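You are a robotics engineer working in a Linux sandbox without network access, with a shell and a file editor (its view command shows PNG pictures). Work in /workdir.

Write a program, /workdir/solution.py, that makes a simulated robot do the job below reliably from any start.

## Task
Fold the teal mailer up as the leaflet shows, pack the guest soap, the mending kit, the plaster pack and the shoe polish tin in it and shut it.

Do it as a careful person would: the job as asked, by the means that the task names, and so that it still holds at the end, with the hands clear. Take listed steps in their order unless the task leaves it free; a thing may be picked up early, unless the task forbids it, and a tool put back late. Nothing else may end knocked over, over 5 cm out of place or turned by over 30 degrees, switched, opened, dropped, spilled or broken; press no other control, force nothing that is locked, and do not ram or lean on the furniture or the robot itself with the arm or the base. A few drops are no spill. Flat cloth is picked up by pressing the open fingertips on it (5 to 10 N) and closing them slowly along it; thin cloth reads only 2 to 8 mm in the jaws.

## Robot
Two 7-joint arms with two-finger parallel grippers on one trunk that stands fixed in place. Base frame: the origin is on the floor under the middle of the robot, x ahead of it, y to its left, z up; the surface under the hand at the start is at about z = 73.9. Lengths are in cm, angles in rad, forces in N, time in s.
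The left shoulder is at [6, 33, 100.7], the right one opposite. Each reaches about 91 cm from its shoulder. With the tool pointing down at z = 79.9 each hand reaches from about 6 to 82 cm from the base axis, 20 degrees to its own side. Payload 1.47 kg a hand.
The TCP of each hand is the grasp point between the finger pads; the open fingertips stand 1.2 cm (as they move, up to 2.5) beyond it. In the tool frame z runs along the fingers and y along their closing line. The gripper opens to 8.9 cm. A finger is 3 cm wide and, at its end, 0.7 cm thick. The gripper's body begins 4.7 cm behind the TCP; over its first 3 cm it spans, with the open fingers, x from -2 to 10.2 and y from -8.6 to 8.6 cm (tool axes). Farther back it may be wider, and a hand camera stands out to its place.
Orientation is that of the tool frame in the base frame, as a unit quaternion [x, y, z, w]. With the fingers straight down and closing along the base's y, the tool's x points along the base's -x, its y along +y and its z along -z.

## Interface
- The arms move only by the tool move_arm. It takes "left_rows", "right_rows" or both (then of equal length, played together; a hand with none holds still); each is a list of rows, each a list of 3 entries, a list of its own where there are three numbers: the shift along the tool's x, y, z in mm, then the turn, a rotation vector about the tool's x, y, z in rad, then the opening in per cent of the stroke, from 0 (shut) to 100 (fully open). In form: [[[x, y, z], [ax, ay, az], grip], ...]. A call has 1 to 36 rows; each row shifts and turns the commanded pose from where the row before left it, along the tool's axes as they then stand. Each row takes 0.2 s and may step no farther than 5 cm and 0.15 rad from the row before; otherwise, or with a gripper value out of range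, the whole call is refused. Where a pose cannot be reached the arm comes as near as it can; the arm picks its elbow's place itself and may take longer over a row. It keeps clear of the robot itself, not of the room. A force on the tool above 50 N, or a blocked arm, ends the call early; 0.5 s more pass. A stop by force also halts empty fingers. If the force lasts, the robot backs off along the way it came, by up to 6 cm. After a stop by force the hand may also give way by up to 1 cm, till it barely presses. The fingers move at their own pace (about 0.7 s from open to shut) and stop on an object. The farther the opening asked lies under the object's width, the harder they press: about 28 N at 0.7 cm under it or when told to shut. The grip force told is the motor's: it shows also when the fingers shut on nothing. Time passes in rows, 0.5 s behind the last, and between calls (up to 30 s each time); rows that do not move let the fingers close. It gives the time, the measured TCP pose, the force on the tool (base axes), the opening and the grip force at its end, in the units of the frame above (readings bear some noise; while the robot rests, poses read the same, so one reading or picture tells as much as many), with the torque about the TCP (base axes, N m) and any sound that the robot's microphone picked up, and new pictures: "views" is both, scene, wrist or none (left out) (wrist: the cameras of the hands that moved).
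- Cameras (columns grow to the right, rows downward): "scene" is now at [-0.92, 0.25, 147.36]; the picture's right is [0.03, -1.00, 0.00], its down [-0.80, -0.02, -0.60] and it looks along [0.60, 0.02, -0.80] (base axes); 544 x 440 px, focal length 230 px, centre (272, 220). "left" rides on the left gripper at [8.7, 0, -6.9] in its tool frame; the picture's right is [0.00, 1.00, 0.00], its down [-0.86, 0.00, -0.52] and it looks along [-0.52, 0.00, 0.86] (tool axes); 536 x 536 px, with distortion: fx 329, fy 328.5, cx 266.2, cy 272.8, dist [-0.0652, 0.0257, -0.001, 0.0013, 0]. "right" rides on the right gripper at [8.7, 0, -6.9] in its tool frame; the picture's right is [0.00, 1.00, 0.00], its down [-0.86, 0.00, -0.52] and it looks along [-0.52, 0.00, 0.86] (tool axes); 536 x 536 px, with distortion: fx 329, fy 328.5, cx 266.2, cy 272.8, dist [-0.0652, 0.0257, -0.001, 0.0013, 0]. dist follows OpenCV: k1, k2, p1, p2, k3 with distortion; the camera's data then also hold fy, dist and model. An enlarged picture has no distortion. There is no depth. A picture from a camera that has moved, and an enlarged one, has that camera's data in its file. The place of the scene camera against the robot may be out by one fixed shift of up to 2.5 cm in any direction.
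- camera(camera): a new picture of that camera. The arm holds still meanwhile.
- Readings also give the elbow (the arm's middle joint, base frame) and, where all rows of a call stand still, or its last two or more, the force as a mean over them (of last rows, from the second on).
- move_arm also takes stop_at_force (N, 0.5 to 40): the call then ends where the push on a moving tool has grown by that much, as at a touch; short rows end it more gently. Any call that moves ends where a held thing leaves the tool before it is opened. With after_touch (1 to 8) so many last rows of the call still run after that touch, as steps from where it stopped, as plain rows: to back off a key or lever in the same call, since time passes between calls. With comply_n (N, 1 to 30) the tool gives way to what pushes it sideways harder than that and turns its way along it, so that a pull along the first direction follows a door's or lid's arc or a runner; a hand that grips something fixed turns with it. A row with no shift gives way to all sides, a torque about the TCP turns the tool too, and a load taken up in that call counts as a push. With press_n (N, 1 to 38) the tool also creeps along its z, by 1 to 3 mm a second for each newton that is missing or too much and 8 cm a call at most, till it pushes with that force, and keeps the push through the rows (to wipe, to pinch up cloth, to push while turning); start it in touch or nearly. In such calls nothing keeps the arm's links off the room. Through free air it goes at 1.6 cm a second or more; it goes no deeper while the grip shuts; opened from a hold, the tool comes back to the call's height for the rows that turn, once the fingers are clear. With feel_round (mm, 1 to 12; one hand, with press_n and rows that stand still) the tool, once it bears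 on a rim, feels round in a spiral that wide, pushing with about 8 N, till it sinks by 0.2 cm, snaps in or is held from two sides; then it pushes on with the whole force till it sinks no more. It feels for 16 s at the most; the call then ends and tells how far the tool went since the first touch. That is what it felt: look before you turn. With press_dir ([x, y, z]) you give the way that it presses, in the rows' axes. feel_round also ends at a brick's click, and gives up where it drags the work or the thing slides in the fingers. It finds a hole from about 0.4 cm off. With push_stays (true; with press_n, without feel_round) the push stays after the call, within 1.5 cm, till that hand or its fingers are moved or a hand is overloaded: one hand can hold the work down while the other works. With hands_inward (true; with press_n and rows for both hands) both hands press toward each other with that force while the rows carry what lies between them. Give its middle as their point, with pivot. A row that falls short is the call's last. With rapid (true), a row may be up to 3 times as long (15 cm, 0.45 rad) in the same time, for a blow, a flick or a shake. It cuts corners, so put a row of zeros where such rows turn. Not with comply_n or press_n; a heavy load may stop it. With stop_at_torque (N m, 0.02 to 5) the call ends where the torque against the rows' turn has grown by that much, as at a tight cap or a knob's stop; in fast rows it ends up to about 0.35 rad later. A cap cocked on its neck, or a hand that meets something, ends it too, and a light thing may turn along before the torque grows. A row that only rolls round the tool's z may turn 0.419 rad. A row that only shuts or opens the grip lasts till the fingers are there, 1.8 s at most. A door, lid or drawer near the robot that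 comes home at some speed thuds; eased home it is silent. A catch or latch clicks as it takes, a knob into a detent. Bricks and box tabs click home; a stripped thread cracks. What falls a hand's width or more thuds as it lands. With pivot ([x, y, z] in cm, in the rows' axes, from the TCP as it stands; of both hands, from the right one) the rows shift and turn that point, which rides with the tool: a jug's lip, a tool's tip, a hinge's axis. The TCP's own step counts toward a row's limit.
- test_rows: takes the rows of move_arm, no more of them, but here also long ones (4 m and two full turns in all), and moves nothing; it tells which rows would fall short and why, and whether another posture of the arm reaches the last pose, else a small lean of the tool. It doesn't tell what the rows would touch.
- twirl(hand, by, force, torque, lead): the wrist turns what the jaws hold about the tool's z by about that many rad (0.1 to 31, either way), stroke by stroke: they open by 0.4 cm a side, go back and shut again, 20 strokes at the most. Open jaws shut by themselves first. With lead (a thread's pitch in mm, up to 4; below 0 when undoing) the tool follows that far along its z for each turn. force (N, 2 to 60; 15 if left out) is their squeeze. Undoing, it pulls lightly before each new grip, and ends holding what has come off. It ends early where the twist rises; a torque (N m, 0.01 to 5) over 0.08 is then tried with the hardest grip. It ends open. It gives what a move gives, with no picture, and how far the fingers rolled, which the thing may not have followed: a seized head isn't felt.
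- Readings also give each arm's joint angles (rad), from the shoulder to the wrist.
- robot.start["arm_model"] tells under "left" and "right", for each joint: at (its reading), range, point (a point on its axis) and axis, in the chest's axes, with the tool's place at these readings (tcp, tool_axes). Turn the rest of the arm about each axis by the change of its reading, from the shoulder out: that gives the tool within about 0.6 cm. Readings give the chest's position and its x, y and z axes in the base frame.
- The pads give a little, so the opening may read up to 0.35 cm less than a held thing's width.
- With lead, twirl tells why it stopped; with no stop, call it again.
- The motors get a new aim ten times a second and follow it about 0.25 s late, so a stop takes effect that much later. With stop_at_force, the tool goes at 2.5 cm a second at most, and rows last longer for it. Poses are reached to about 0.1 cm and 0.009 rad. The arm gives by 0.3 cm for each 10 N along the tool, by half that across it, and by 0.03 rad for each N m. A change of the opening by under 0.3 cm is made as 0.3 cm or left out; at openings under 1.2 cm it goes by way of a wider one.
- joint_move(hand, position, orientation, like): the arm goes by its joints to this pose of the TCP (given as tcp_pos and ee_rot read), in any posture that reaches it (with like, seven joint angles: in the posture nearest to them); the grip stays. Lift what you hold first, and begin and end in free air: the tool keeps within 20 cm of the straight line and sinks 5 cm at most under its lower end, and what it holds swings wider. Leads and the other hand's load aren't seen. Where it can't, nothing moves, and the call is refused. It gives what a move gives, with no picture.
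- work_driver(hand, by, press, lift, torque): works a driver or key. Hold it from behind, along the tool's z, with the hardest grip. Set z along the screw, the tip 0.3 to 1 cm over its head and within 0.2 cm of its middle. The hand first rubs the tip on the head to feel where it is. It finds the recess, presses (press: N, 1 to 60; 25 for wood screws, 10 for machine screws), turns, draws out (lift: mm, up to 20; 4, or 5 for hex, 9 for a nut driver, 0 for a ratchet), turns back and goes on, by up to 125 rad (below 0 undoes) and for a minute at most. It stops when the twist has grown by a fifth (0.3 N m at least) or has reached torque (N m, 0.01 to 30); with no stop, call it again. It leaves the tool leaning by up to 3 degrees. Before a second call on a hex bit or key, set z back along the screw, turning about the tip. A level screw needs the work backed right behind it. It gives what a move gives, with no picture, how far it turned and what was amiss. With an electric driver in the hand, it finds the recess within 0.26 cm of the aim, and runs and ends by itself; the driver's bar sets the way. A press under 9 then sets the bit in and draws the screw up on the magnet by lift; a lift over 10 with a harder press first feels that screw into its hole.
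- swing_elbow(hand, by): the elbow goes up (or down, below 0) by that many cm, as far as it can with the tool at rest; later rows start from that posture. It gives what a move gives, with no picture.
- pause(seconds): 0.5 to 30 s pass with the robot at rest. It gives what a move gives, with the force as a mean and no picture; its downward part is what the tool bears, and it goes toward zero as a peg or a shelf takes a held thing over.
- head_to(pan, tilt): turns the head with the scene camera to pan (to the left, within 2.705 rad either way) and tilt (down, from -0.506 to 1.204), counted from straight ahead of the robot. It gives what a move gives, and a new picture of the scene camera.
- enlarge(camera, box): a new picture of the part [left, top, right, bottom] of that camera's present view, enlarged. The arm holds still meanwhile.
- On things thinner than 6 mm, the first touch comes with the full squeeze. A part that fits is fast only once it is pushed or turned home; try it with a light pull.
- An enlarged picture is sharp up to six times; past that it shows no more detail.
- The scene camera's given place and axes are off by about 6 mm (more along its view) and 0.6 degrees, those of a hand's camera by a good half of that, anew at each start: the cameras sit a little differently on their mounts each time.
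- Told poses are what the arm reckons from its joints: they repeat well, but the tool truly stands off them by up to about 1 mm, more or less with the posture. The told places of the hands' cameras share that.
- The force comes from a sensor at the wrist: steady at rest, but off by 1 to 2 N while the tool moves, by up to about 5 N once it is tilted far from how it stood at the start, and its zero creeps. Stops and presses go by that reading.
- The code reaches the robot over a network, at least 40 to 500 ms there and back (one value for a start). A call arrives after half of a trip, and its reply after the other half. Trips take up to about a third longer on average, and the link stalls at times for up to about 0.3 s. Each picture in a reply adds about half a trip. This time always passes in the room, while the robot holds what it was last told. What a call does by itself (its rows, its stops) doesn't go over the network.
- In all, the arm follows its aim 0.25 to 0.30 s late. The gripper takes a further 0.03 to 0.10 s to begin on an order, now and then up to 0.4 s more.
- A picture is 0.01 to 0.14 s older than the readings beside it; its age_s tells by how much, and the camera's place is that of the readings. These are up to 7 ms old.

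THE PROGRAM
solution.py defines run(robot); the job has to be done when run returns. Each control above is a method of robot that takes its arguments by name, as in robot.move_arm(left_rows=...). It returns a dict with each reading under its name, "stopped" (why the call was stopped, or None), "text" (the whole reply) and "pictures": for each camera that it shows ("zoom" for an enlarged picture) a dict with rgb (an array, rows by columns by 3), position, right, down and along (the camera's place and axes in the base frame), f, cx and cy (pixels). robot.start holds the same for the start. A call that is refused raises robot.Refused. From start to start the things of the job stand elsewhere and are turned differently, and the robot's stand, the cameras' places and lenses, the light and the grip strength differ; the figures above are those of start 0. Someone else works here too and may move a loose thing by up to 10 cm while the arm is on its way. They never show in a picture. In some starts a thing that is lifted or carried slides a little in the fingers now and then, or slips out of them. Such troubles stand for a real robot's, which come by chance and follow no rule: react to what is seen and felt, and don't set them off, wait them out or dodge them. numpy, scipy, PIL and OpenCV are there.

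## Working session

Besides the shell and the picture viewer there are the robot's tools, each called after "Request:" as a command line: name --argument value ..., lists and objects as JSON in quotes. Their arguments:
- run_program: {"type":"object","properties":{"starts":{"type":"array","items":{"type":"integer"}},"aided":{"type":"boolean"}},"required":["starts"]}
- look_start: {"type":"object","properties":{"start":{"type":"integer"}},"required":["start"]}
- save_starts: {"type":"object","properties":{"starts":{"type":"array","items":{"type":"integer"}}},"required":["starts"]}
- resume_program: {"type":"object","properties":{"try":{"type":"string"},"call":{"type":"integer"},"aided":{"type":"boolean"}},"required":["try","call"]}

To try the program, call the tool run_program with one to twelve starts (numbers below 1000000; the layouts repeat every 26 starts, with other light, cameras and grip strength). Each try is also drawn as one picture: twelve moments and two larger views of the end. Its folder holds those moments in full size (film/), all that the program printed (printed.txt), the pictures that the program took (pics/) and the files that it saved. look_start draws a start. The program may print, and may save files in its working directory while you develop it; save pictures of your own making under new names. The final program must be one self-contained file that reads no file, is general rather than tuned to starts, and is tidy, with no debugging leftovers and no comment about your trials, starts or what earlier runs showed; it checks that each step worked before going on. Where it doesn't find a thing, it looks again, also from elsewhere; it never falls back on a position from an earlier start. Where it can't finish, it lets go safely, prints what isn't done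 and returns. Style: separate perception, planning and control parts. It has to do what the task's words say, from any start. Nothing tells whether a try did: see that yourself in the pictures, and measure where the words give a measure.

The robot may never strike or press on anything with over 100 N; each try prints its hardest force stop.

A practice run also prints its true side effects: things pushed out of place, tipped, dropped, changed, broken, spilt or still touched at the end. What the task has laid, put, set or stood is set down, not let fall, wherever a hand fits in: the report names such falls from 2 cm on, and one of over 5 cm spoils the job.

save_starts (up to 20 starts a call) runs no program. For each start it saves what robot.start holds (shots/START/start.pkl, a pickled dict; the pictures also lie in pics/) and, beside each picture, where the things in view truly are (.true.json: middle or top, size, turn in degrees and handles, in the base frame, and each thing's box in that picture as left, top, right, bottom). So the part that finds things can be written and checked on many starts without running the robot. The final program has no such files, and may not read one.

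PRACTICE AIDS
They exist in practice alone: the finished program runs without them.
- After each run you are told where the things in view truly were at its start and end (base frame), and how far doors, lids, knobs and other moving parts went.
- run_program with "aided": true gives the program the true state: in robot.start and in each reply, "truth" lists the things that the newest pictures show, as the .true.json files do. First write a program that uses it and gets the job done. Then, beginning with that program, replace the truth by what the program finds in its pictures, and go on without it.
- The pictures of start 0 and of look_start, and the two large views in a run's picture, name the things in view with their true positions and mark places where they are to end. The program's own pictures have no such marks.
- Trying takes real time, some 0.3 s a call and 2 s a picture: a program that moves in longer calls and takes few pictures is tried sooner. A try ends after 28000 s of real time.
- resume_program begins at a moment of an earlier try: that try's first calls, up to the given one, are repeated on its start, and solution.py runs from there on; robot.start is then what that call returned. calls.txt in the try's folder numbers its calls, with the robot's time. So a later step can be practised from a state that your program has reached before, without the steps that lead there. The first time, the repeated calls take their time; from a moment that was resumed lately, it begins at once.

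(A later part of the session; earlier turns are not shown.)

```bash
cd /workdir && sed -n 1,330p src/50_job.py
```

```text
ROUGH_LEVEL = 74.0


class Job:
    """The steps of the job. Each begins and ends with the hands at rest, and raises Setback if it did not work."""

    def __init__(self, robot):
        self.arms = Arms(robot)
        self.eyes = Eyes(robot, self.arms)
        self.mailer = self.edge = self.bench = self.room = None
        self.places = {}
        self.packed = {}
        self.locked = set()
        self.loaded_hand = None

    def attempt(self, step, states=({},)):
        """Does a step; after a setback it lets go, looks how things stand and begins anew. True once it has worked."""
        for again in range(5):
            try:
                if again and self.room:
                    self.look(states=states)
                    self._search_goods([good for good in GOODS if good not in {**self.places, **self.packed}])
                step()
                return True
            except Setback as setback:
                print("Setback:", setback)
                self._let_go()
        return False

    def _let_go(self):
        """Sets down what is held in the air and takes both hands away."""
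        arms = self.arms
        for hand in sorted(HAND, key=lambda hand: hand == self.loaded_hand):
            with suppress(Setback):
                if hand == self.loaded_hand and arms.holds(hand):
                    height = self.edge.local(arms.pose[hand].tip)[2]
                    arms.go(hand, arms.pose[hand].shifted(UP * (0.7 - height)), pace=SLOW, stop_at_force=5)
            with suppress(Setback):
                if np.linalg.norm(arms.pose[hand].tip - rest_pose(hand, self.bench).tip) > 1:
                    self._release(hand, min(arms.measured(hand).width + 1.2, STROKE))
                    self._withdraw(hand)
        self.loaded_hand = None
        with suppress(Setback):
            self.rest()

    # ---- Looking ----

    def survey(self):
        """Finds the blank, feels the table's height, aligns the cameras and finds the edge and the goods."""
        arms, eyes = self.arms, self.eyes
        eyes.errors = {camera: np.zeros(6) for camera in CAMERA_PLAY}
        arms.together({hand: [arms.pose[hand].opened(0)] for hand in HAND})
        for hand in HAND:
            arms.go_by_joints(hand, rest_pose(hand))
        self.rest()
        blank = self._search_blank()
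        middle, views, level = blank.site.point(6, 0, 0), [], None
        for hand in (nearer_hand(middle), -nearer_hand(middle)):
            level = level or self._feel_level(hand, blank)
            for roll in (-90 * hand, 90 * hand):
                arms.go(hand, overlook(middle, hand, roll))
                views.append(eyes.wrist(hand))
            arms.go(hand, rest_pose(hand))
        self.rest()
        views.append(eyes.close_up(middle, 25))
        again, _ = fit_mailer(views[-1:], blank)
        if apart(again.site.origin, blank.site.origin) > 0.8:
            raise Setback("the blank has been moved")
        eyes.errors, self.mailer = calibrate(views, Mailer(Site(vec(*again.site.origin[:2], level), again.site.yaw), {}))
        views = [view.corrected(eyes.errors[view.camera]) for view in views]
        middle = self.mailer.site.point(6, 0, 0)
        eyes.wood = {camera: wood_tone([view for view in views if view.camera == camera], middle) for camera in CAMERA_PLAY}
        self.edge = front_edge(views[:-1], eyes.wood, middle)
        if self.edge is None:
            raise Setback("the table's edge is not to be seen")
        self.bench = work_bench(self.edge)
        self._search_goods(GOODS)
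        self.room = map_room(views + [eyes.scene()], eyes.wood, self.mailer, self.places.values())

    def _search_blank(self):
        for pan in (None, 0, -35, 35):
            if pan is not None:
                self.eyes.turn_head(pan, 50)
            view = self.eyes.scene()
            fits = [fit_mailer([view], spot_mailer(view, {}, ROUGH_LEVEL + error)) for error in range(-4, 5, 2)]
            blank, match = max(fits, key=lambda fit: fit[1])
            if match > 0.65:
                return blank
        raise Setback("the blank is not to be seen")

    def _feel_level(self, hand, blank):
        above = overlook(blank.site.point(4, 0, 0), hand, -90 * hand)
        above = replace(above, tip=vec(*blank.site.point(4, 0, 0)[:2], ROUGH_LEVEL + 3.5))
        self.arms.go(hand, above.shifted(UP * 6), above)
        if not self.arms.go(hand, above.shifted(-UP * 8), pace=0.3, stop_at_force=4):
            raise Setback("the table was not felt")
        level = self.arms.measured(hand).tip[2] - CARD
        self.arms.go(hand, above)
        return level

    def _search_goods(self, goods):
        """Looks from the head and from the hands till it has seen all these goods."""
        missing, views = list(goods), self._views_of_table()
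        for good in goods:
            self.places.pop(good, None)
        while missing:
            view, around, radius = next(views, (None, None, None))
            if view is None:
                raise Setback(f"the {missing[0].name} is not to be seen")
            missing = [good for good in missing if not self._find(good, view, around, radius)]
        self.rest()

    def _find(self, good, view, around, radius):
        for place in find_good(view, self.eyes.wood, self.edge, good, around, radius, alone=radius > 9):
            spot = self.mailer.site.local(place.origin)
            if self.mailer.walled and abs(spot[0]) < 5.4 and abs(spot[1]) < 9:
                if all(apart(spot, other) > 1.5 for other in self.packed.values()):
                    self.packed[good] = spot
                    return True
            elif all(apart(place.origin, other.origin) > 3 for other in self._others(good).values()):
                self.places[good] = place
                return True
        return False

    def _views_of_table(self):
        """Views to search, each with the middle and the radius of what it is good for."""
        site = self.mailer.site
        across = self.edge.local(site.origin)[1]
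        if self.room:
            yield self.eyes.close_up(site.origin, 25), site.origin, 36
        for side in HAND:
            around = self.edge.point(22, across + 28 * side, 0)
            yield self.eyes.close_up(around, 28), around, 42
        if self.mailer.walled:
            self.arms.go(LEFT, *(site.pose((-3.5, v, 15), (-8, 0, -90)) for v in (27, 9)))
            view = self.eyes.wrist(LEFT)
            self._withdraw(LEFT)
            yield view, site.point(0, 0, CARD), 9
        for inward, sideways, side in product((14, 34), (25, 50), HAND):
            around = self.edge.point(inward, across + sideways * side, 0)
            hand = nearer_hand(around)
            self.arms.together({hand: [overlook(around, hand, 0)], -hand: [rest_pose(-hand, self.bench)]})
            yield self.eyes.wrist(hand), around, 42

    def _others(self, good):
        return {other: place for other, place in self.places.items() if other != good}

    def _obstacles(self, good):
        return np.vstack([self.mailer.cloud()] + [other.cloud(place) for other, place in self._others(good).items()])

    def look(self, *creases, hand=None, states=({},)):
        """Measures where the mailer is and how far these creases are folded, also from a hand if one is named.

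        Of several states that its folds may be in, the one that fits best is taken. Gives the head's view.
        """
        def best_fit(mailer):
            fits = [fit_mailer(views, mailer.refolded(state), (*creases, *state)) for state in states]
            return max(fits, key=lambda fit: fit[1])

        views = [self.eyes.close_up(self.mailer.site.point(5, 0, 4), 23)] + ([self.eyes.wrist(hand)] if hand else [])
        seen, match = best_fit(self.mailer)
        if match < 0.75:
            spotted = spot_mailer(self.eyes.scene(), self.mailer.folds, self.edge.origin[2])
            views[0] = self.eyes.close_up(spotted.site.point(5, 0, 4), 23)
            seen, match = max((seen, match + 0.05), best_fit(spotted), key=lambda fit: fit[1])
        if match < 0.55:
            raise Setback("the mailer does not look as it should")
        self.mailer = seen
        return views[0]

    def _confirm_place(self):
        """Raises Setback if the mailer is seen elsewhere than it should be; the hands may hide too much of it to tell."""
        known = self.mailer
        with suppress(Setback):
            self.look()
        if not stays(known.site, self.mailer.site):
            raise Setback("the mailer has been moved")
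        self.mailer = known

    # ---- Moves that many steps share ----

    def rest(self):
        """An arm that has wound itself up would swing its elbow wide, so it goes the last of the way by its joints."""
        arms, poses = self.arms, {hand: rest_pose(hand, self.bench) for hand in HAND}
        wound = {hand: arms.joints(hand)[2] > 1.6 for hand in HAND}
        if any(np.linalg.norm(pose.tcp - arms.pose[hand].tcp) > 0.3 for hand, pose in poses.items()):
            arms.together({hand: [pose.shifted(vec(0, -11 * hand * wound[hand], 0))] for hand, pose in poses.items()})
        for hand, pose in poses.items():
            astray = np.linalg.norm(arms.measured(hand).tcp - pose.tcp) > 0.3
            if astray or np.abs(arms.joints(hand) - easy_posture(hand, pose))[1:3].max() > 0.45:
                arms.go_by_joints(hand, pose)

    def _withdraw(self, hand):
        raised = self.arms.pose[hand].shifted(UP * 4)
        self.arms.go(hand, beside(raised, self.bench, hand) if self.bench else raised)

    def _note(self, folds):
        self.mailer = self.mailer.refolded(folds)

    def _take(self, hand, grip_on, opening, run_up=7.0, creases=()):
        """Brings the open jaws before the card, looks where it is just then and pinches it."""
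        known, loose = self.mailer.site, not self.arms.holds(-hand)
        self.arms.go(hand, grip_on(self.mailer, hand).opened(opening).backed(run_up))
        self.look(*creases, hand=hand)
        if loose and not stays(known, self.mailer.site):
            raise Setback("the mailer has been moved")
        self._pinch(hand, grip_on(self.mailer, hand), opening, run_up)
        if loose:
            self._confirm_place()

    def _pinch(self, hand, grip, opening, run_up=7.0):
        self.arms.go(hand, grip.opened(opening).backed(run_up))
        self._approach(hand, grip.opened(opening))
        self.arms.go(hand, grip, grip)
        if not self.arms.holds(hand):
            raise Setback("the jaws missed the card")

    def _approach(self, hand, *poses, newtons=14, pace=SLOW):
        if self.arms.go(hand, *poses, pace=pace, stop_at_force=newtons):
            raise Setback("something is in the hand's way")

    def _seat(self):
        """Slides the mailer back to the bench if it has come away from there."""
        site, bench = self.mailer.site, self.bench
        if apart(site.origin, bench.origin) > 3.5 or abs(wrap(site.yaw - bench.yaw)) > 10:
            hand = RIGHT if site.yaw > 10 else LEFT
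            self._take(hand, front_grip, 4)
            self.mailer = replace(self.mailer, site=bench)
            self.arms.go(hand, front_grip(self.mailer, hand), pace=STEADY)
            self._unpinch(hand)
            self.rest()
            self.look()

    def _unpinch(self, hand, opening=3.0, run_up=7.0):
        free = self.arms.pose[hand].opened(opening)
        self.arms.go(hand, free, free, free.backed(run_up))

    # ---- Making room ----

    def lay_ready(self):
        """Sets the goods aside that are in the way and slides the blank to the table's edge."""
        goal = brink(self.edge, self.bench)
        for _ in range(7):
            self._clear(ground_needed(self.mailer.site, self.edge, self.bench))
            if lies_at(self.mailer.site, goal):
                return
            self._slide_blank(*next_slide(self.mailer.site, goal, self.edge))
            self.rest()
            self.look()
        raise Setback("the blank does not come to the edge")

    def _slide_blank(self, notches, course):
        if len(course) < 2:
            raise Setback("the blank is out of the hands' reach")
        first, last = ({hand: in_notch(place, notches[hand], hand, 0.9) for hand in HAND} for place in (course[0], course[-1]))
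        self.arms.together({hand: [first[hand].shifted(UP * height) for height in (10, 2, 1)] for hand in HAND})
        self.arms.together({hand: [first[hand]] for hand in HAND}, pace=0.2)
        self._confirm_place()
        self.arms.together({hand: [in_notch(place, notches[hand], hand) for place in course] + [last[hand]]
                            for hand in HAND}, pace=1.5)
        self.mailer = Mailer(course[-1], {})
        self.arms.together({hand: [last[hand].shifted(UP * 8)] for hand in HAND})

    def _clear(self, outlines):
        blocking = [good for good, place in self.places.items() if in_the_way(place, outlines)]
        for good in sorted(blocking, key=lambda good: -apart(self.places[good].origin, self.bench.origin)):
            self._set_aside(good, outlines)
        if blocking:
            self.look()

    def _set_aside(self, good, outlines):
        arms, others = self.arms, self._others(good).values()
        grip, start = self._pick(good, partial(moving_grip, obstacles=self._obstacles(good)))
        end = spare_place(self.room, self.edge, outlines, others, grip.hand, start.origin)
        if end is None:
            raise Setback(f"there is no room for the {good.name}")
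        way = np.linspace(start.origin, end, 30)
        lift = UP * (2.6 if any(apart(way, other.origin).min() < 9 for other in others) else 1.0)
        held = arms.pose[grip.hand]
        down = held.shifted(end - start.origin)
        arms.go(grip.hand, held.shifted(lift), down.shifted(lift), down.shifted(lift), pace=2.0, carrying=True)
        self._set_down(grip.hand, down.shifted(-UP * 0.1))
        self.places[good] = Place(end, start.yaw)
        if start.standing:
            arms.go(grip.hand, tipped_over(arms.pose[grip.hand], self.places[good], self.mailer.site.origin), pace=SLOW)
        self._release(grip.hand, grip.span + 1.6)
        self.rest()

    def _reach_for(self, good, choose):
        """Brings the open jaws over the good, following it if it has been moved meanwhile."""
        looked_from = None
        for _ in range(5):
            grip = choose(good, self.places[good])
            if grip is None:
                raise Setback(f"no hand can take the {good.name} as it lies")
            hand, hover = grip.hand, grip.pose.backed(6)
            if looked_from and apart(hover.tip, looked_from.tip) < 2.5 and np.trace(hover.rot @ looked_from.rot.T) > 2.6:
                return grip
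            high = hover.shifted(UP * 9 + unit(SHOULDER[hand] - hover.tip) * max(0, stretch(hover, hand) - 57))
            self.arms.together({hand: [beside(high, self.bench, hand, 20), high, hover], -hand: [rest_pose(-hand, self.bench)]})
            self._find(good, self.eyes.wrist(hand), self.places.pop(good).origin, 14)
            if good not in self.places:
                break
            looked_from = hover
        raise Setback(f"the {good.name} is not seen from the hand")

    def _pick(self, good, choose):
        """Closes the jaws on the good, going after it if it is not where it was seen. Gives the grip and the place."""
        for _ in range(3):
            grip = self._reach_for(good, choose)
            self.arms.go(grip.hand, grip.pose.backed(4.5))
            if not self.arms.go(grip.hand, grip.pose, pace=SLOW, stop_at_force=8):
                self.arms.go(grip.hand, *[grip.pose.opened(grip.span - 0.45)] * 3)
                if self.arms.holds(grip.hand):
                    self.loaded_hand = grip.hand
                    return grip, self.places.pop(good)
            self._release(grip.hand, grip.pose.width)
        raise Setback(f"the jaws do not get hold of the {good.name}")

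    def _set_down(self, hand, *poses):
        self.arms.go(hand, *poses, pace=SLOW, stop_at_force=5, carrying=True)
        if not self.arms.holds(hand):
            raise Setback("the jaws have lost what they held")

    def _release(self, hand, opening):
        free = self.arms.pose[hand].opened(opening)
        self.arms.go(hand, free, free, free.backed(2), pace=STEADY)
        if hand == self.loaded_hand:
```

```bash
cd /workdir && sed -n 330,600p src/50_job.py; cat src/60_run.py
```

```text
        if hand == self.loaded_hand:
            self.loaded_hand = None
        self.arms.go(hand, free.backed(9))

    # ---- Folding ----

    def fold_front_wall(self):
        arms, site = self.arms, self.mailer.site
        pusher = LEFT if site.yaw < -15 else RIGHT
        hold, under = floor_hold(site, -pusher), front_push(site, pusher, -12)
        arms.together({-pusher: [hold.shifted(UP * 6)] * 3 + [hold],
                       pusher: [site.on(pusher).pose((-14, 8, 12), (0, -5, 0)), under.shifted(site.direction(-3.5, 0, 6)),
                                under.shifted(site.direction(-3, 0, 0))]})
        arms.press(-pusher, 30)
        self._confirm_place()
        arms.go(pusher, under, *(front_push(site, pusher, angle) for angle in range(0, 151, 10)), pace=STEADY)
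        arms.go(pusher, front_push(site, pusher, 158), front_push(site, pusher, 166), pace=SLOW)
        arms.go(pusher, *(front_push(site, pusher, angle) for angle in range(145, 69, -15)), pace=2)
        self._note(FRONT_STATES[0])
        arms.ease_off(-pusher)
        arms.together({pusher: [site.on(pusher).pose((-11, 6, 12), (-5, -5, 0))],
                       -pusher: [site.on(-pusher).pose((2, 8, 12), (0, 20, 0))]})
        self.rest()
        self.look(states=FRONT_STATES)
        if self.mailer.folds["front"] < 50:
            raise Setback("the front wall has not stayed up")
        self._note(FRONT_STATES[0])
        self.look()

    def fold_back_wall(self):
        """One hand tilts the blank up by its front wall; the other takes a wing and swings the lid over."""
        arms, bench = self.arms, self.bench
        holder = RIGHT if self.mailer.site.yaw > 10 else LEFT
        self._take(holder, front_grip, 4)
        hand, start, raised = -holder, self.mailer.site, held_up(bench, -holder, 0)
        halfway = Mailer(Site((start.origin + raised.site.origin) / 2, start.yaw + wrap(bench.yaw - start.yaw) / 2),
                         {"front": 75, "floor": -18})
        self.loaded_hand, self.mailer = holder, replace(self.mailer, site=bench)
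        arms.together({holder: [front_grip(halfway, holder), front_grip(raised, holder)],
                       hand: [raised.site.on(hand).pose((10, 26, -3), (10, 40, 0)), wing_grip(raised, hand).opened(5).backed(8)]},
                      carrying=True)
        self._pinch(hand, wing_grip(raised, hand), 5, 8)
        states = [held_up(bench, hand, angle) for angle in (*range(10, 161, 10), 140)]
        states += [Mailer(bench, {"front": 78, "back": back, "lid": lid}) for back, lid in ((115, -20), (90, -8), (72, -13))]
        arms.together({holder: [front_grip(state, holder) for state in states],
                       hand: [wing_grip(state, hand) for state in states]}, pace=2, carrying=True)
        self.loaded_hand, self.mailer = None, states[-1]
        self._unpinch(hand, 5)
        self._unpinch(holder)
        self.look("back", hand=hand)
        if self.mailer.folds["back"] < 40:
            raise Setback("the back wall has not stayed up")
        self.rest()
        self.look()

    def fold_ears(self, hand):
        self._seat()
        self._take(-hand, front_grip, 4)
        self._note({"front": 84})
        self.arms.go(-hand, front_grip(self.mailer, -hand))
        for ear in EARS:
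            self._fold_ear(hand, ear)
        self._note({"front": 80})
        self._unpinch(-hand)
        self.look("back", hand=hand)
        self.rest()
        view = self.look()
        if min(flap_angle(view, self.mailer, (ear, hand)) for ear in EARS) < 50:
            raise Setback("an ear has not stayed folded in")

    def _fold_ear(self, hand, ear):
        """Folds an ear right over, from where it springs back to square."""
        arms, away = self.arms, self.mailer.site.on(hand).direction
        arms.go(hand, ear_push(self.mailer, hand, ear, -10, 1.3).shifted(away(0, 9, 8)))
        if ear == "back ear":
            self.look("back", hand=hand)
        push = partial(ear_push, self.mailer, hand, ear)
        arms.go(hand, push(-10, 1.3).shifted(away(0, 4, 1)), push(-10, 1.3))
        arms.go(hand, *map(push, (*range(-10, 171, 15), 177)), pace=STEADY)
        arms.go(hand, *map(push, (150, 120, 90, 70)), pace=2)
        self._note({(ear, hand): 88})
        arms.go(hand, arms.pose[hand].shifted(away(0, 6, 4)))

    def _raise_side(self, hand):
        """The other hand, which holds the mailer, rolls it a little, so that a fingertip fits under the side flap."""
        arms, mailer, site = self.arms, self.mailer, self.mailer.site.on(hand)
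        hold, under = arms.pose[-hand], under_side(site, hand)
        arms.together({hand: [under.shifted(site.direction(0, 4, 6)), under.shifted(site.direction(0, 3, 0))],
                       -hand: [hold.turned(site.point(0, -9.6, 0), site.direction(hand, 0, 0), 7)]})
        arms.go(hand, under, side_push(mailer, hand, 12, 0), pace=STEADY)
        arms.together({hand: [side_push(mailer, hand, 25)], -hand: [hold]}, pace=SLOW)
        arms.go(hand, *(side_push(mailer, hand, angle) for angle in range(30, 91, 10)), pace=STEADY)
        arms.go(hand, *(top_push(mailer, hand, angle) for angle in (0, 20, 40, 55)),
                *(side_roll(mailer, hand, *roll) for roll in ROLLS[:2]), pace=SLOW)
        self._note(side_folds(hand, 50, 65))

    def _roll_side(self, hand):
        """Raises the side wall and rolls its inner half over the ears."""
        arms, mailer, over = self.arms, self.mailer, partial(over_side_wall, self.mailer.site, hand)
        half_rolled = mailer.folds.get(("top", hand), 0) + mailer.folds.get(("inner", hand), 0) > 50
        if half_rolled:
            arms.go(hand, side_lift(mailer, hand, 75).backed(6), side_lift(mailer, hand, 48).backed(4))
            self._approach(hand, *(side_lift(mailer, hand, angle) for angle in range(48, 91, 7)))
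        else:
            self._raise_side(hand)
        arms.go(hand, *(side_roll(mailer, hand, *roll) for roll in ROLLS[4 if half_rolled else 2:]), pace=SLOW)
        arms.go(hand, over(8.55, 3.2, 2.4), over(8.3, 1.4, 2.9), pace=0.4)

    def _click_home(self, hand, depth):
        """Squeezes the rolled wall, draws it outward as the jaws ease, so that its tabs find their slots, and presses it."""
        arms, over = self.arms, partial(over_side_wall, self.mailer.site, hand)
        arms.go(hand, over(8.75, 1.5, 2.0), over(9.25, 1.8, 1.0), *[over(9.27, 1.8)] * 3, pace=0.12)
        if not arms.holds(hand):
            raise Setback("the side wall has not rolled over")
        arms.go(hand, over(9.5, 1.8), *[over(9.85, 1.6, 1.5)] * 5, over(9.85, 0.9, 1.5), over(9.3, 0.9, 1.5), pace=0.1)
        arms.go(hand, *[over(9.4, 1.3, 2.2)] * 2, over(9.4, 8, 2.2), over(9.05, 8), over(9.05, 7.2))
        arms.go(hand, over(9.05, depth), pace=0.3)
        arms.go(hand, over(9.05, 9), pace=STEADY)
        return "click" in arms.heard

    def lock_side(self, hand):
        """The other hand holds its own side meanwhile: the locked wall, or else the two ears, drawn down."""
        if hand not in self.locked:
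            self._seat()
            if self.locked:
                self._take(-hand, side_grip, 3, 9)
            else:
                self._hold_walls_up(hand)
            for depth in (5.3, 5.0):
                self._roll_side(hand)
                if self._click_home(hand, depth):
                    break
            else:
                raise Setback("the side wall did not click home")
            self.arms.heard = ""
            self.locked.add(hand)
            self._note({"front": 90, "back": 90, **side_folds(hand, 90, 180)})
            self._unpinch(-hand)
            self.arms.together({side: [self.mailer.site.on(side).pose((-5, 20, 17), (-4, 0, -165))] for side in HAND})
        self.rest()
        self.look("lid")

    def _draw_ears(self, hand):
        """The arm gives under the walls' spring, so the draw goes by where the hand is measured to be.

        Too little leaves the ears in the side wall's way, and too much brings the front wall under it.
        """
        grip = self.arms.pose[hand]
        for draw in np.arange(1.0, 2.05, 0.2):
            self.arms.go(hand, grip.shifted(-UP * draw), pace=0.25)
            if grip.tip[2] - self.arms.measured(hand).tip[2] > 0.72:
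                break
        self.arms.go(hand, grip.shifted(-UP * 0.95), pace=0.25)

    def _hold_walls_up(self, hand):
        """This hand lifts the back wall by a wing till the other can take both ears."""
        arms = self.arms
        arms.go(hand, self.mailer.site.on(hand).pose((8, 26, 16), (0, 50, 0), 5))
        self._take(hand, wing_grip, 5, 6, ("back",))
        sagging = self.mailer.folds
        arms.go(hand, *(wing_grip(self.mailer.refolded({"back": back}), hand) for back in (70, 85)), pace=STEADY)
        self._note({"front": 79, "back": 80, "lid": -7})
        self._take(-hand, ears_grip, 4, 9)
        self._note(sagging)
        self._unpinch(hand, 4)
        arms.go(hand, *(self.mailer.site.on(hand).pose((1, 27, 16), (0, 35, heading)) for heading in (-60, -125)))
        self._draw_ears(-hand)

    def fold_tuck_and_wings(self, hand):
        arms = self.arms
        self._seat()
        self._take(-hand, front_grip, 4)
        arms.go(hand, self.mailer.site.on(hand).pose((2, 26, 22), (0, 40, 60)))
        self._take(hand, tuck_grip, 6, 9, ("lid", "tuck"))
        self._note({"lid": -12})
        angles = np.linspace(self.mailer.folds.get("tuck", 0), 112, 9)
        arms.go(hand, *(tuck_grip(self.mailer.refolded({"tuck": angle}), hand) for angle in angles), pace=SLOW)
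        arms.go(hand, *(tuck_grip(self.mailer.refolded({"tuck": angle}), hand) for angle in (95, 75, 56)), pace=STEADY)
        self._note({"tuck": 56})
        self._unpinch(-hand)
        arms.go(-hand, self.mailer.site.on(-hand).pose((-7, 22, 12), (0, 10, 0)))
        self._fold_wing(-hand)
        self._pinch(-hand, tuck_grip(self.mailer, -hand), 2.5, 9)
        self._unpinch(hand, 2, 9)
        self._fold_wing(hand)
        self._unpinch(-hand, 2, 9)
        arms.together({side: [self.mailer.site.on(side).pose((2, 26, 22), (0, 40, 60))] for side in HAND})
        self.rest()
        self.look("lid", "tuck")

    def _fold_wing(self, hand):
        """Folds a wing in and squeezes it flat on the lid, so that it springs back no further than square."""
        arms, away, push = self.arms, self.mailer.site.on(hand).direction, partial(wing_push, self.mailer, hand)
        arms.go(hand, *(push(0, 1.5).shifted(away(0, v, z)) for v, z in ((10, 6), (4, 0), (0, 0))))
        arms.go(hand, *map(push, range(0, 166, 15)), *[wing_squeeze(self.mailer, hand)] * 3, pace=SLOW)
        if arms.measured(hand).width < 0.5:
            raise Setback("a wing has not folded in")
        self._note({("wing", hand): 88})
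        arms.go(hand, *map(push, (150, 120, 90, 70)), pace=STEADY)
        arms.go(hand, arms.pose[hand].shifted(away(0, 6, 4)))

    # ---- Packing and shutting ----

    def pack(self, good):
        if good in self.packed:
            return
        arms, slot = self.arms, free_slot(self.places[good], self.packed.values())
        choose = partial(packing_grip, obstacles=self._obstacles(good), slot=slot)
        if choose(good, self.places[good]) is None:
            self._set_aside(good, yard(self.mailer.site))
        grip, _ = self._pick(good, choose)
        hand, held, site = grip.hand, arms.pose[grip.hand], self.mailer.site
        down = slot_pose(site, good, slot, hand).opened(held.width)
        self._confirm_place()
        arms.go(hand, *way_in(site, hand, held, down), pace=2.5, carrying=True)
        self._set_down(hand, down.backed(2.5), down.shifted(UP * 1.9), down.shifted(-UP * 0.2))
        if arms.pose[hand].tip[2] - down.tip[2] > 3.5:
            arms.go(hand, *way_in(site, hand, held, down)[::-1], pace=2.5, carrying=True)
            raise Setback(f"the {good.name} does not go into the mailer")
        self.packed[good] = slot_spot(good, slot)
        self._release(hand, grip.span + 0.7)
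        arms.go(hand, *(pose.opened(grip.span) for pose in way_in(site, hand, held, down)[:2:-1]))
        self._withdraw(hand)
        self.rest()

    def shut(self):
        hand = LEFT if self.bench.yaw > 1 else RIGHT
        if self._lid_angle(hand) < 62:
            self._swing_lid(hand)
            if self._lid_angle(hand) < 62:
                raise Setback("the tuck has not gone in")
        self._press_lid(hand)
        if self._lid_angle(hand) < 84:
            raise Setback("the lid has not stayed shut")
        self.rest()

    def _lid_angle(self, hand):
        self.arms.together({hand: [side_view(self.mailer.site, hand)], -hand: [rest_pose(-hand, self.bench)]})
        self.look(hand=hand, states=LID_STATES)
        return self.mailer.folds["lid"]

    def _swing_lid(self, hand):
        """The open jaws bend the tuck in and take the lid down, while the other hand backs the mailer."""
        arms, start = self.arms, self.mailer.folds["lid"] - 2
        if start < 3:
            self._seat()
        site, away = self.mailer.site, self.mailer.site.on(-hand).direction
        stop, first = back_stop(self.mailer, -hand), lid_push(site, hand, start, 50, 3.6)
        arms.together({-hand: [stop.shifted(away(2, 14, 7)), stop.shifted(away(1.5, 0, 0))],
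                       hand: [first.shifted(away(0, -14, 6)), first.shifted(UP * 3)]})
        self._confirm_place()
        arms.together({-hand: [stop], hand: [first]}, pace=STEADY)
        self._approach(hand, *(lid_push(site, hand, max(lid, start), *tuck) for lid, *tuck in LID_SWING), newtons=22)
        arms.go(hand, *(lid_press(site, hand, *stage) for stage in LID_LANDING), pace=0.25, stop_at_force=15)
        self._note({"lid": 75, "tuck": 100})
        self._unpinch(hand, 7.5, 6)
        arms.go(-hand, stop.shifted(away(2, 2, 0)), stop.shifted(away(2, 12, 8)))

    def _press_lid(self, hand):
        """Presses the lid home at its front and feels that it is level with the walls."""
        above = self.mailer.site.on(hand).pose((-3.2, 0, 12.5), (0, 0, 90))
        self.arms.go(hand, above.shifted(UP * 3), above)
        self._confirm_place()
        self.arms.go(hand, above.shifted(-UP * 6.7), pace=0.2, stop_at_force=13)
        height = self.mailer.site.local(self.arms.measured(hand).tip)[2]
        self.arms.go(hand, above.shifted(UP * 3), pace=STEADY)
        if height > 6.9:
            raise Setback("something holds the lid up")


def steps_of(job):
    return [("finding the mailer and the goods", job.survey),
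            ("laying the blank ready", job.lay_ready),
            ("folding the front wall", job.fold_front_wall, FRONT_STATES),
            ("folding the back wall", job.fold_back_wall, BACK_STATES),
            ("folding the right ears", partial(job.fold_ears, RIGHT)),
            ("folding the left ears", partial(job.fold_ears, LEFT)),
            ("locking the left wall", partial(job.lock_side, LEFT), side_states(LEFT)),
            ("locking the right wall", partial(job.lock_side, RIGHT), side_states(RIGHT)),
            ("folding the tuck and the wings", partial(job.fold_tuck_and_wings, LEFT), LID_STATES),
            *((f"packing the {good.name}", partial(job.pack, good)) for good in GOODS),
            ("shutting the lid", job.shut, LID_STATES)]


def run(robot):
    job = Job(robot)
    steps = steps_of(job)
    for index, (_, *step) in enumerate(steps):
        if not job.attempt(*step):
            print("Not done:", ", ".join(name for name, *_ in steps[index:]))
            return
    print("The mailer is folded, packed and shut.")
```

```bash
cd /workdir && cat src/30_planning.py src/35_folding.py
```

```text
# ======================================================================================================
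# Planning: where the mailer, the goods and the hands are to go
# ======================================================================================================

FULL_STRETCH = 62.5


def rest_pose(hand, bench=None):
    """Out of the way and out of the scene camera's sight of the work."""
    bearing = 14 * hand + (0.8 * bearing_of(bench.origin) if bench else 0)
    return Pose(SHOULDER[hand] + turn(UP, bearing) @ vec(46, 0, -5), attitude(0, 0, bearing - 50 * hand))


def easy_posture(hand, pose):
    """Rough joint angles (rad) for an upright tool, with the elbow up and no joint near its stop."""
    bearing = bearing_of(pose.tip - SHOULDER[hand])
    roll = lean_and_heading(pose, hand)[2] - bearing
    return [np.radians(-hand * bearing) - 0.85, -0.05, 0.9, 2.0, 0.0, 1.1, np.radians(hand * roll)]


def overlook(point, hand, roll):
    """The hand high over a point, or as near as it gets, and rolled so far from the line of its arm."""
    out = (point - SHOULDER[hand]) * (1, 1, 0)
    rot = attitude(0, 0, bearing_of(out) + roll)
    short = np.linalg.norm(out) - np.clip(np.linalg.norm(out), 32, 60)
    return Pose(point - unit(out) * short + rot[:, 0] * 4 + UP * 27, rot)


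def work_bench(edge):
    """Where the mailer is folded: square in front of the robot if the table allows it, else as near as both arms reach."""
    wished = vec(np.clip(14 - edge.local(np.zeros(3))[0] / np.cos(np.radians(edge.yaw)), 49, 52), 0, 0)
    sites = (Site(vec(x, y, edge.origin[2]), 0.25 * y) for x in range(49, 55) for y in range(-18, 19))
    return min(sites, key=lambda site: apart(site.origin, wished) + 0.5 * abs(site.origin[0] - wished[0])
               + 5 * max(0, 7 - edge.local(site.origin)[0]))


def brink(edge, bench):
    """Where the flat blank lies with its front wall over the table's edge, so that a finger gets under it."""
    return Site(edge.point(7.0, edge.local(bench.origin)[1], 0), edge.yaw)


# ---- Sliding the flat blank: a shut fingertip stands in each of two opposite notches of its outline ----

def _notch_pairs():
    for side in (LEFT, RIGHT):
        by_front_ear = (-5.55, -14.05 * side), (-1, 0), (0, -side)
        for opposite in (((5.55, 14.05 * side), (1, 0), (0, side)), ((21.25, 8.4 * side), (0.95, 0.32 * side), (0, side))):
            yield {LEFT: by_front_ear, RIGHT: opposite}
            yield {LEFT: opposite, RIGHT: by_front_ear}


def in_notch(site, notch, hand, play=0.15):
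    corner, normals = site.point(*notch[0], 0), np.array([site.direction(*normal, 0) for normal in notch[1:]])
    out = (corner - SHOULDER[hand])[:2]
    rot = attitude(*-unit(out) * np.clip((np.linalg.norm(out) - 61) * 1.6, 0, 11), bearing_of(out) + 90 * hand)
    fingertip = SHUT_TIP[:4] @ rot.T
    off = np.linalg.solve(normals[:, :2], play - np.min(fingertip @ normals.T, axis=0))
    return Pose(corner + vec(*off, -0.08 - fingertip[:, 2].min()), rot)


def _slide(site, goal, edge, notches):
    """The places through which the fingertips in these notches can take the blank toward the goal."""
    swing, start, end = wrap(goal.yaw - site.yaw), site.point(4, 0, 0), goal.point(4, 0, 0)
    overhang = min(-10, edge.local(np.vstack(Mailer(site, {}).faces()))[:, 0].min())
    course = []
    for part in np.linspace(0, 1, int(max(abs(swing) / 4, apart(start, end) / 1.5)) + 2):
        yaw = site.yaw + swing * part
        place = Site(Site(start + (end - start) * part, yaw).point(-4, 0, 0), yaw)
        tips = [in_notch(place, notches[hand], hand).tip for hand in HAND]
        inward = max(0, -0.8 - edge.local(tips)[:, 0].min(),
                     overhang - edge.local(np.vstack(Mailer(place, {}).faces()))[:, 0].min())
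        place = Site(place.origin + edge.direction(inward, 0, 0), yaw)
        in_reach = all(25 < stretch(in_notch(place, notches[hand], hand), hand) < FULL_STRETCH + 1 for hand in HAND)
        if not in_reach or abs(bearing_of(tips[0] - tips[1]) - 90) > 62 or (inward > 0.01 and not course):
            break
        course.append(place)
    return course


def next_slide(site, goal, edge):
    """The pair of notches that takes the blank farthest, with its course."""
    slides = [(notches, _slide(site, goal, edge, notches)) for notches in _notch_pairs()]
    return max(slides, key=lambda slide: (len(slide[1]), -sum(notch[0][0] for notch in slide[0].values())))


def lies_at(site, goal):
    u, v, _ = goal.local(site.origin)
    return abs(u) < 1.0 and abs(v) < 3.5 and abs(wrap(site.yaw - goal.yaw)) < 5


def stays(site, seen):
    return apart(site.origin, seen.origin) < 1.5 and abs(wrap(site.yaw - seen.yaw)) < 6


def ground_needed(site, edge, bench):
    """Outlines of what the blank and the fingers pass over, from here to the edge and on to the bench."""
    goal, places = brink(edge, bench), [site]
    for _ in range(4):
        if not lies_at(places[-1], goal):
            places += next_slide(places[-1], goal, edge)[1]
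    by_notches = _both_halves([(-9, 17.5), (9, 17.5), (9, 12), (25, 12)])
    by_flaps = _both_halves([(-12, 15), (-5, 28), (4, 28), (16, 16)])
    outlines = [face for place in places + [goal] for face in Mailer(place, {}).faces()]
    outlines += [[place.point(u, v, 0) for u, v in by_notches] for place in places[1:]]
    return outlines + [[bench.point(u, v, 0) for u, v in by_flaps]]


# ---- The goods ----

def distances_to(outlines, plan):
    return depth_in(~plan.cover(outlines)) * plan.cell


def in_the_way(place, outlines):
    distances = distances_to(outlines, Plan(place.origin, 8, 0.5))
    return distances[16, 16] < 6.0


def spare_place(room, edge, outlines, others, hand, near):
    """The nearest roomy spot within easy reach of the hand that is clear of these outlines and other goods."""
    points = room.plan.points()
    reach = apart(points, SHOULDER[hand])
    slack = np.min([room.clearance - 6.5, edge.local(points)[..., 0] - 6, distances_to(outlines, room.plan) - 8,
                    reach - 31, 61 - reach, *(apart(points, other.origin) - 11.5 for other in others)], axis=0)
    cost = apart(points, near) + 30 * np.maximum(-slack, 0)
    best = np.unravel_index(cost.argmin(), cost.shape)
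    return points[best] if slack[best] > -2.5 else None


@dataclass(frozen=True)
class Grip:
    """Open jaws astride a good, the hand they belong to and the width that they will close on."""
    hand: int
    pose: Pose
    span: float


def _grip(site, hand, span, lean, play=2.4):
    """The jaws close along the site's v and lean toward its u, where the camera is."""
    rise = max(0.8, 0.35 + 1.5 * abs(np.sin(np.radians(lean))))
    return Grip(hand, site.pose((-0.015 * lean, 0, rise), (lean, 0, 0), min(span + play, 8.8)), span)


def _fits(grip, obstacles):
    roll = grip.hand * (lean_and_heading(grip.pose, grip.hand)[2] - bearing_of(grip.pose.tip - SHOULDER[grip.hand]))
    return -168 < roll < 150 and 22 < stretch(grip.pose, grip.hand) < FULL_STRETCH and not hand_meets(grip.pose, obstacles)


def _ways_round(good, place, crosswise):
    """Frames under the good along whose v the jaws may close, with the width there."""
    if place.standing:
        return [(Site(place.origin + UP, place.yaw + yaw), good.height) for yaw in (0, 180) if crosswise]
    if good.round:
        return [(Site(place.origin, yaw), good.length) for yaw in range(0, 360, 15)]
    return [(Site(place.origin, place.yaw + yaw), good.length if yaw % 180 else good.breadth)
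            for yaw in ((90, 270, 0, 180) if crosswise else (90, 270))]


def nearer_hand(point):
    return min(HAND, key=lambda hand: apart(point, SHOULDER[hand]))


def moving_grip(good, place, obstacles):
    """The most upright grip that reaches the good, or None."""
    hand = nearer_hand(place.origin)
    out = bearing_of(place.origin - SHOULDER[hand])
    ways = sorted(_ways_round(good, place, True), key=lambda way: abs(wrap(way[0].yaw - out)))
    grips = (_grip(site, hand, span, lean, play)
             for play in (2.4, 1.0) for lean in sorted(range(-55, 31, 5), key=abs) for site, span in ways)
    return next((grip for grip in grips if _fits(grip, obstacles)), None)


def tipped_over(pose, place, away_from):
    """The hand tilts a standing good so far that it lies down when the jaws open."""
    side = np.copysign(1, place.local(away_from)[1])
    return pose.turned(place.point(0, -0.85 * side, 0), place.direction(side, 0, 0), 40)


# For each row of goods in the mailer: its u, and how far the hand leans away from the lid to reach it.
ROWS = {"back": (2.6, 29), "front": (-1.8, 6)}


def packing_grip(good, place, obstacles, slot):
    """A grip on the good's ends from which it can be set down in the slot, or None."""
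    hand = nearer_hand(place.origin)
    grips = [_grip(site, hand, span, ROWS[slot[1]][1]) for site, span in _ways_round(good, place, False)]
    return min((grip for grip in grips if _fits(grip, obstacles)), default=None,
               key=lambda grip: hand * lean_and_heading(grip.pose, hand)[2])


def free_slot(place, taken):
    """The first side and row that is clear of the spots in the mailer where goods lie, or else the clearest."""
    hand = nearer_hand(place.origin)
    return max(product((hand, -hand), ROWS),
               key=lambda slot: min([3.8] + [apart(spot, vec(ROWS[slot[1]][0], 4 * slot[0], 0)) for spot in taken]))


def slot_spot(good, slot):
    """The goods lie two by two, lengthwise across the mailer, with room for a finger between them."""
    side, row = slot
    return vec(ROWS[row][0] - 0.3 * good.round, side * (7.1 - good.length / 2), CARD)


def slot_pose(site, good, slot, hand):
    """The good stands on its inner bottom edge, tipped a little, so that the hand clears the side wall."""
    side, row = slot
    level = _grip(Site(site.point(*slot_spot(good, slot)), site.yaw + 180), hand, good.length, ROWS[row][1]).pose
    return level.turned(site.point(0, side * (7.1 - good.length), CARD), site.direction(side, 0, 0), 14)


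def yard(site):
    """The ground round the walled mailer that the hands need for packing and shutting it."""
    return [[site.point(u, v, 0) for u, v in _both_halves([(-12, 17), (16, 17)])]]


def beside(pose, site, hand, v=27.0):
    """The pose moved out to the hand's own side, till it is at least so far from the site's middle line."""
    side = site.on(hand)
    return pose.shifted(side.direction(0, max(0, v - side.local(pose.tip)[1]), 0))


def way_in(site, hand, held, down):
    """Low over the table to the mailer's side, then over its wall in front of the lid's wing."""
    over = down.backed(-7.8 / down.rot[2, 2])
    u, v, height = site.on(hand).local(over.tip)
    stops = (-2, 27, 4), (-2.8, 19, height), (-2.8, v, height), (u, v, height)
    lifted = held.shifted(UP * 2.6)
    return [lifted, beside(lifted, site, hand), *(replace(over, tip=site.on(hand).point(*stop)) for stop in stops)]


# ---- Folding: the poses are given for a hand on its own side of the mailer ----

# The states in which the folds may be found when a step has been cut short.
FRONT_STATES = [{"front": wall, ("front ear", LEFT): ears, ("front ear", RIGHT): ears} for wall, ears in ((80, -15), (40, 0), (0, 0))]
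BACK_STATES = [{"back": back, "lid": lid} for back, lid in ((60, -13), (30, 0), (0, 0))]
LID_STATES = [{"lid": lid, "tuck": tuck} for lid, tuck in ((-12, 55), (-12, 0), (15, 65), (50, 60), (70, 105), (90, 90))]


def side_states(hand):
    return [side_folds(hand, outer, roll) for outer, roll in ((0, 0), (50, 10), (50, 65), (50, 115), (90, 180))]


def front_grip(mailer, hand):
    return mailer.site.on(hand).pinching("front", (-8.4, 6), mailer.folds, 176, -1)


def wing_grip(mailer, hand):
    return mailer.site.on(hand).pinching(("wing", hand), (17.6, 10.4), mailer.folds, 88, -1)


def tuck_grip(mailer, hand):
    return mailer.site.on(hand).pinching("tuck", (24.7, 3.0), mailer.folds, 68, 1)


def ears_grip(mailer, hand):
    """Both ears of a side at once: drawing them down pulls the front and back walls upright."""
    return mailer.site.on(hand).pose((0.1, 9.24, 2.4), (-7, 0, -180))


def side_grip(mailer, hand):
    return over_side_wall(mailer.site, hand, 9.27, 3.0)


def over_side_wall(site, hand, v, height, width=0.0):
    return site.on(hand).pose((-0.8, v, height), (-4, 0, -180), width)


def floor_hold(site, hand):
    return site.on(hand).against("floor", (3.1, 1.5), {}, (0, 30, 0), gap=0.2, inside=True)


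def front_push(site, hand, angle):
    aim = np.interp(angle, (60, 130), (-42, -36)), -3, 0
    return site.on(hand).against("front", (-10.5, 2.6), {"front": angle}, aim)


def held_up(bench, hand, angle):
    """The blank as it goes from leaning on its tuck to lying on the bench, while its back wall folds."""
    along_, down = np.clip((angle / 95, (angle - 15) / 80), 0, 1)
    folds = {"front": np.interp(angle, (0, 60), (68, 78)), "floor": np.interp(angle, (0, 70), (-38, 0)),
             "back": angle, "lid": min(0, 100 - angle), ("wing", hand): np.interp(angle, (0, 40, 110), (22, 0, -8))}
    return Mailer(Site(bench.point(-6 * (1 - along_), 0, 20.2 * (1 - down)), bench.yaw), folds)


# For each ear: the spot that the fingertips push, and how the hand leans at three angles of the fold.
EARS = {"back ear": ((7.6, 13.2), ((-15, -8, 50), (55, -15, 50), (165, -22, 40))),
        "front ear": ((-8.0, 13.2), ((-25, -8, 42), (90, 0, 42), (165, 12, 36)))}


def ear_push(mailer, hand, ear, angle, gap=0.0):
    (u, v), leans = EARS[ear]
    angles, lean_u, lean_v = np.transpose(leans)
    folds = {**mailer.folds, (ear, hand): angle}
    if ear == "back ear":
        folds["back"] += np.interp(angle, (0, 40, 90, 165), (0, 12, 10, 8))
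    aim = np.interp(angle, angles, lean_u), np.interp(angle, angles, lean_v), -82
    poses = [mailer.site.on(hand).against((ear, hand), (u + np.sign(u) * rise, v), folds, aim, gap)
             for rise in np.linspace(0, 2.2, 12)]
    return next((pose for pose in poses if pose.lowest > mailer.site.origin[2] + 0.5), poses[-1])


def wing_squeeze(mailer, hand):
    return mailer.site.on(hand).pinching("lid", (17.2, 4.5), mailer.folds, 80, -1)


def wing_push(mailer, hand, angle, gap=0.0):
    """One finger folds the wing in while the other comes round behind the lid."""
    frames, squeeze = mailer.refolded({("wing", hand): angle}).frames(), wing_squeeze(mailer, hand)
    (rot, shift), inward = frames["wing", hand], frames["lid"][0][:, 2]
    pad = rot @ vec(17.2, 12.3 * hand, -gap) + shift - inward * np.interp(angle, (0, 37, 80, 100), (1.3, 0.65, 0.65, 0))
    width = 5.0 if angle < 95 else (pad - squeeze.tip) @ inward + 1.1
    return Pose(pad - inward * width / 2, squeeze.rot, width)


def side_folds(hand, outer, roll):
    return {("outer", hand): outer, ("top", hand): roll / 2, ("inner", hand): roll / 2}


def side_push(mailer, hand, outer, roll=6.0):
    aim = -4, np.interp(outer + roll, (30, 96), (38, 25)), np.interp(outer, (25, 80), (-140, -180))
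    return mailer.site.on(hand).against(("inner", hand), (-0.8, 20.4), side_folds(hand, outer, roll), aim)


def top_push(mailer, hand, angle):
    """Close above the wall's two upper creases, where the lower one has much the longer lever and gives first."""
    folds = {("outer", hand): 90, ("top", hand): angle, ("inner", hand): 5}
    aim = -4, np.interp(angle, (0, 55), (27, 12)), -180
    return mailer.site.on(hand).against(("inner", hand), (-0.8, np.interp(angle, (30, 55), (17.8, 18.4))), folds, aim)


def under_side(site, hand):
    return site.on(hand).pose((-0.8, 21.2, 1.15), (-4, 38, -140))


ROLLS = ((72, 10, 3.5, 2.6), (85, 10, 6, 2.9), (100, 10, 6, 2.8), (115, 8, 4.5, 2.5), (130, 5, 3.1, 2.4), (145, 2, 2.5, 2.6))


def side_roll(mailer, hand, roll, lean, width, lever):
    """One finger rolls the inner wall over, `lever` cm from its crease, while the jaws come astride the wall."""
    site = mailer.site.on(hand)
    rot, shift = mailer.refolded(side_folds(hand, 90, roll)).frames()["inner", hand]
    tool = site.rot((-4, lean, -180))
    outward = tool[:, 1] * np.sign(tool[:, 1] @ site.direction(0, 1, 0))
    spot = rot @ vec(-0.8, hand * (16.35 + lever), 0) + shift
    return Pose(spot + outward * (width / 2 + 0.65 * (roll < 90 - lean)), tool, width)


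def side_lift(mailer, hand, outer):
    """The jaws astride a side wall that is half rolled and has sprung outward."""
    site = mailer.site.on(hand)
    return side_roll(mailer, hand, 100, 20, 3.6, 2.6).turned(site.point(0, 9.58, 0), site.direction(hand, 0, 0), outer - 90)


def side_view(site, hand):
    """From here the hand's camera sees how far the lid stands open."""
    return site.on(hand).pose((0, 22, 22), (0, 30, 90), 8.0)


def back_stop(mailer, hand):
    return mailer.site.on(hand).against("back", (8.2, 4.5), mailer.folds, (22, 58, 0), gap=-0.1)


def _on_lid(lid, tuck, panel, u):
    """A point on the outside of the lid or tuck and the normal there, in the mailer's frame."""
    rot, shift = panel_frames({"back": 90, "lid": lid, "tuck": tuck})[panel]
    return rot @ vec(u, 0, 0) + shift, -rot[:, 2]


def _astride(site, hand, front, rear):
    span = rear - front
    aim = -np.degrees(np.arctan2(span[2], span[0])), 0, 90
    return site.on(hand).pose((front + rear) / 2 + (0, -3.0, 0), aim, np.linalg.norm(span))


LID_SWING = ((-12, 62, 3.7), (-7, 75, 3.8), (0, 85), (15, 94), (28, 103), (42, 114), (52, 117), (62, 116), (71, 106, 2.7))
LID_LANDING = ((77, -5.8, 7.2), (88, -6.2, 7.3))


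def lid_push(site, hand, lid, tuck, lever=3.9):
    """One finger bends the tuck in, `lever` cm from its crease, and the other comes to bear on the lid."""
    spot, normal = _on_lid(lid, tuck, "tuck", 21.96 + lever)
    if lid >= 40:
        return _astride(site, hand, spot, _on_lid(lid, tuck, "lid", 16.5)[0])
    lean = turn((0, 1, 0), np.interp(lid + tuck, (40, 110), (-20, -2)))
    finger = np.array([(0, 0, 0), (-0.65, 0, 0), (-1.3, 0, 0.85)]) @ lean.T
    pad = spot - finger[np.argmin(finger @ normal)]
    return _astride(site, hand, pad, pad + lean[:, 0] * np.interp(lid, (0, 30), (7.5, 5.8)))


def lid_press(site, hand, lid, u, height):
    """The rear finger presses the lid down while the front one leaves the tuck to the front wall."""
    return _astride(site, hand, vec(u, 0, height), _on_lid(lid, 90, "lid", 16.5)[0])
```

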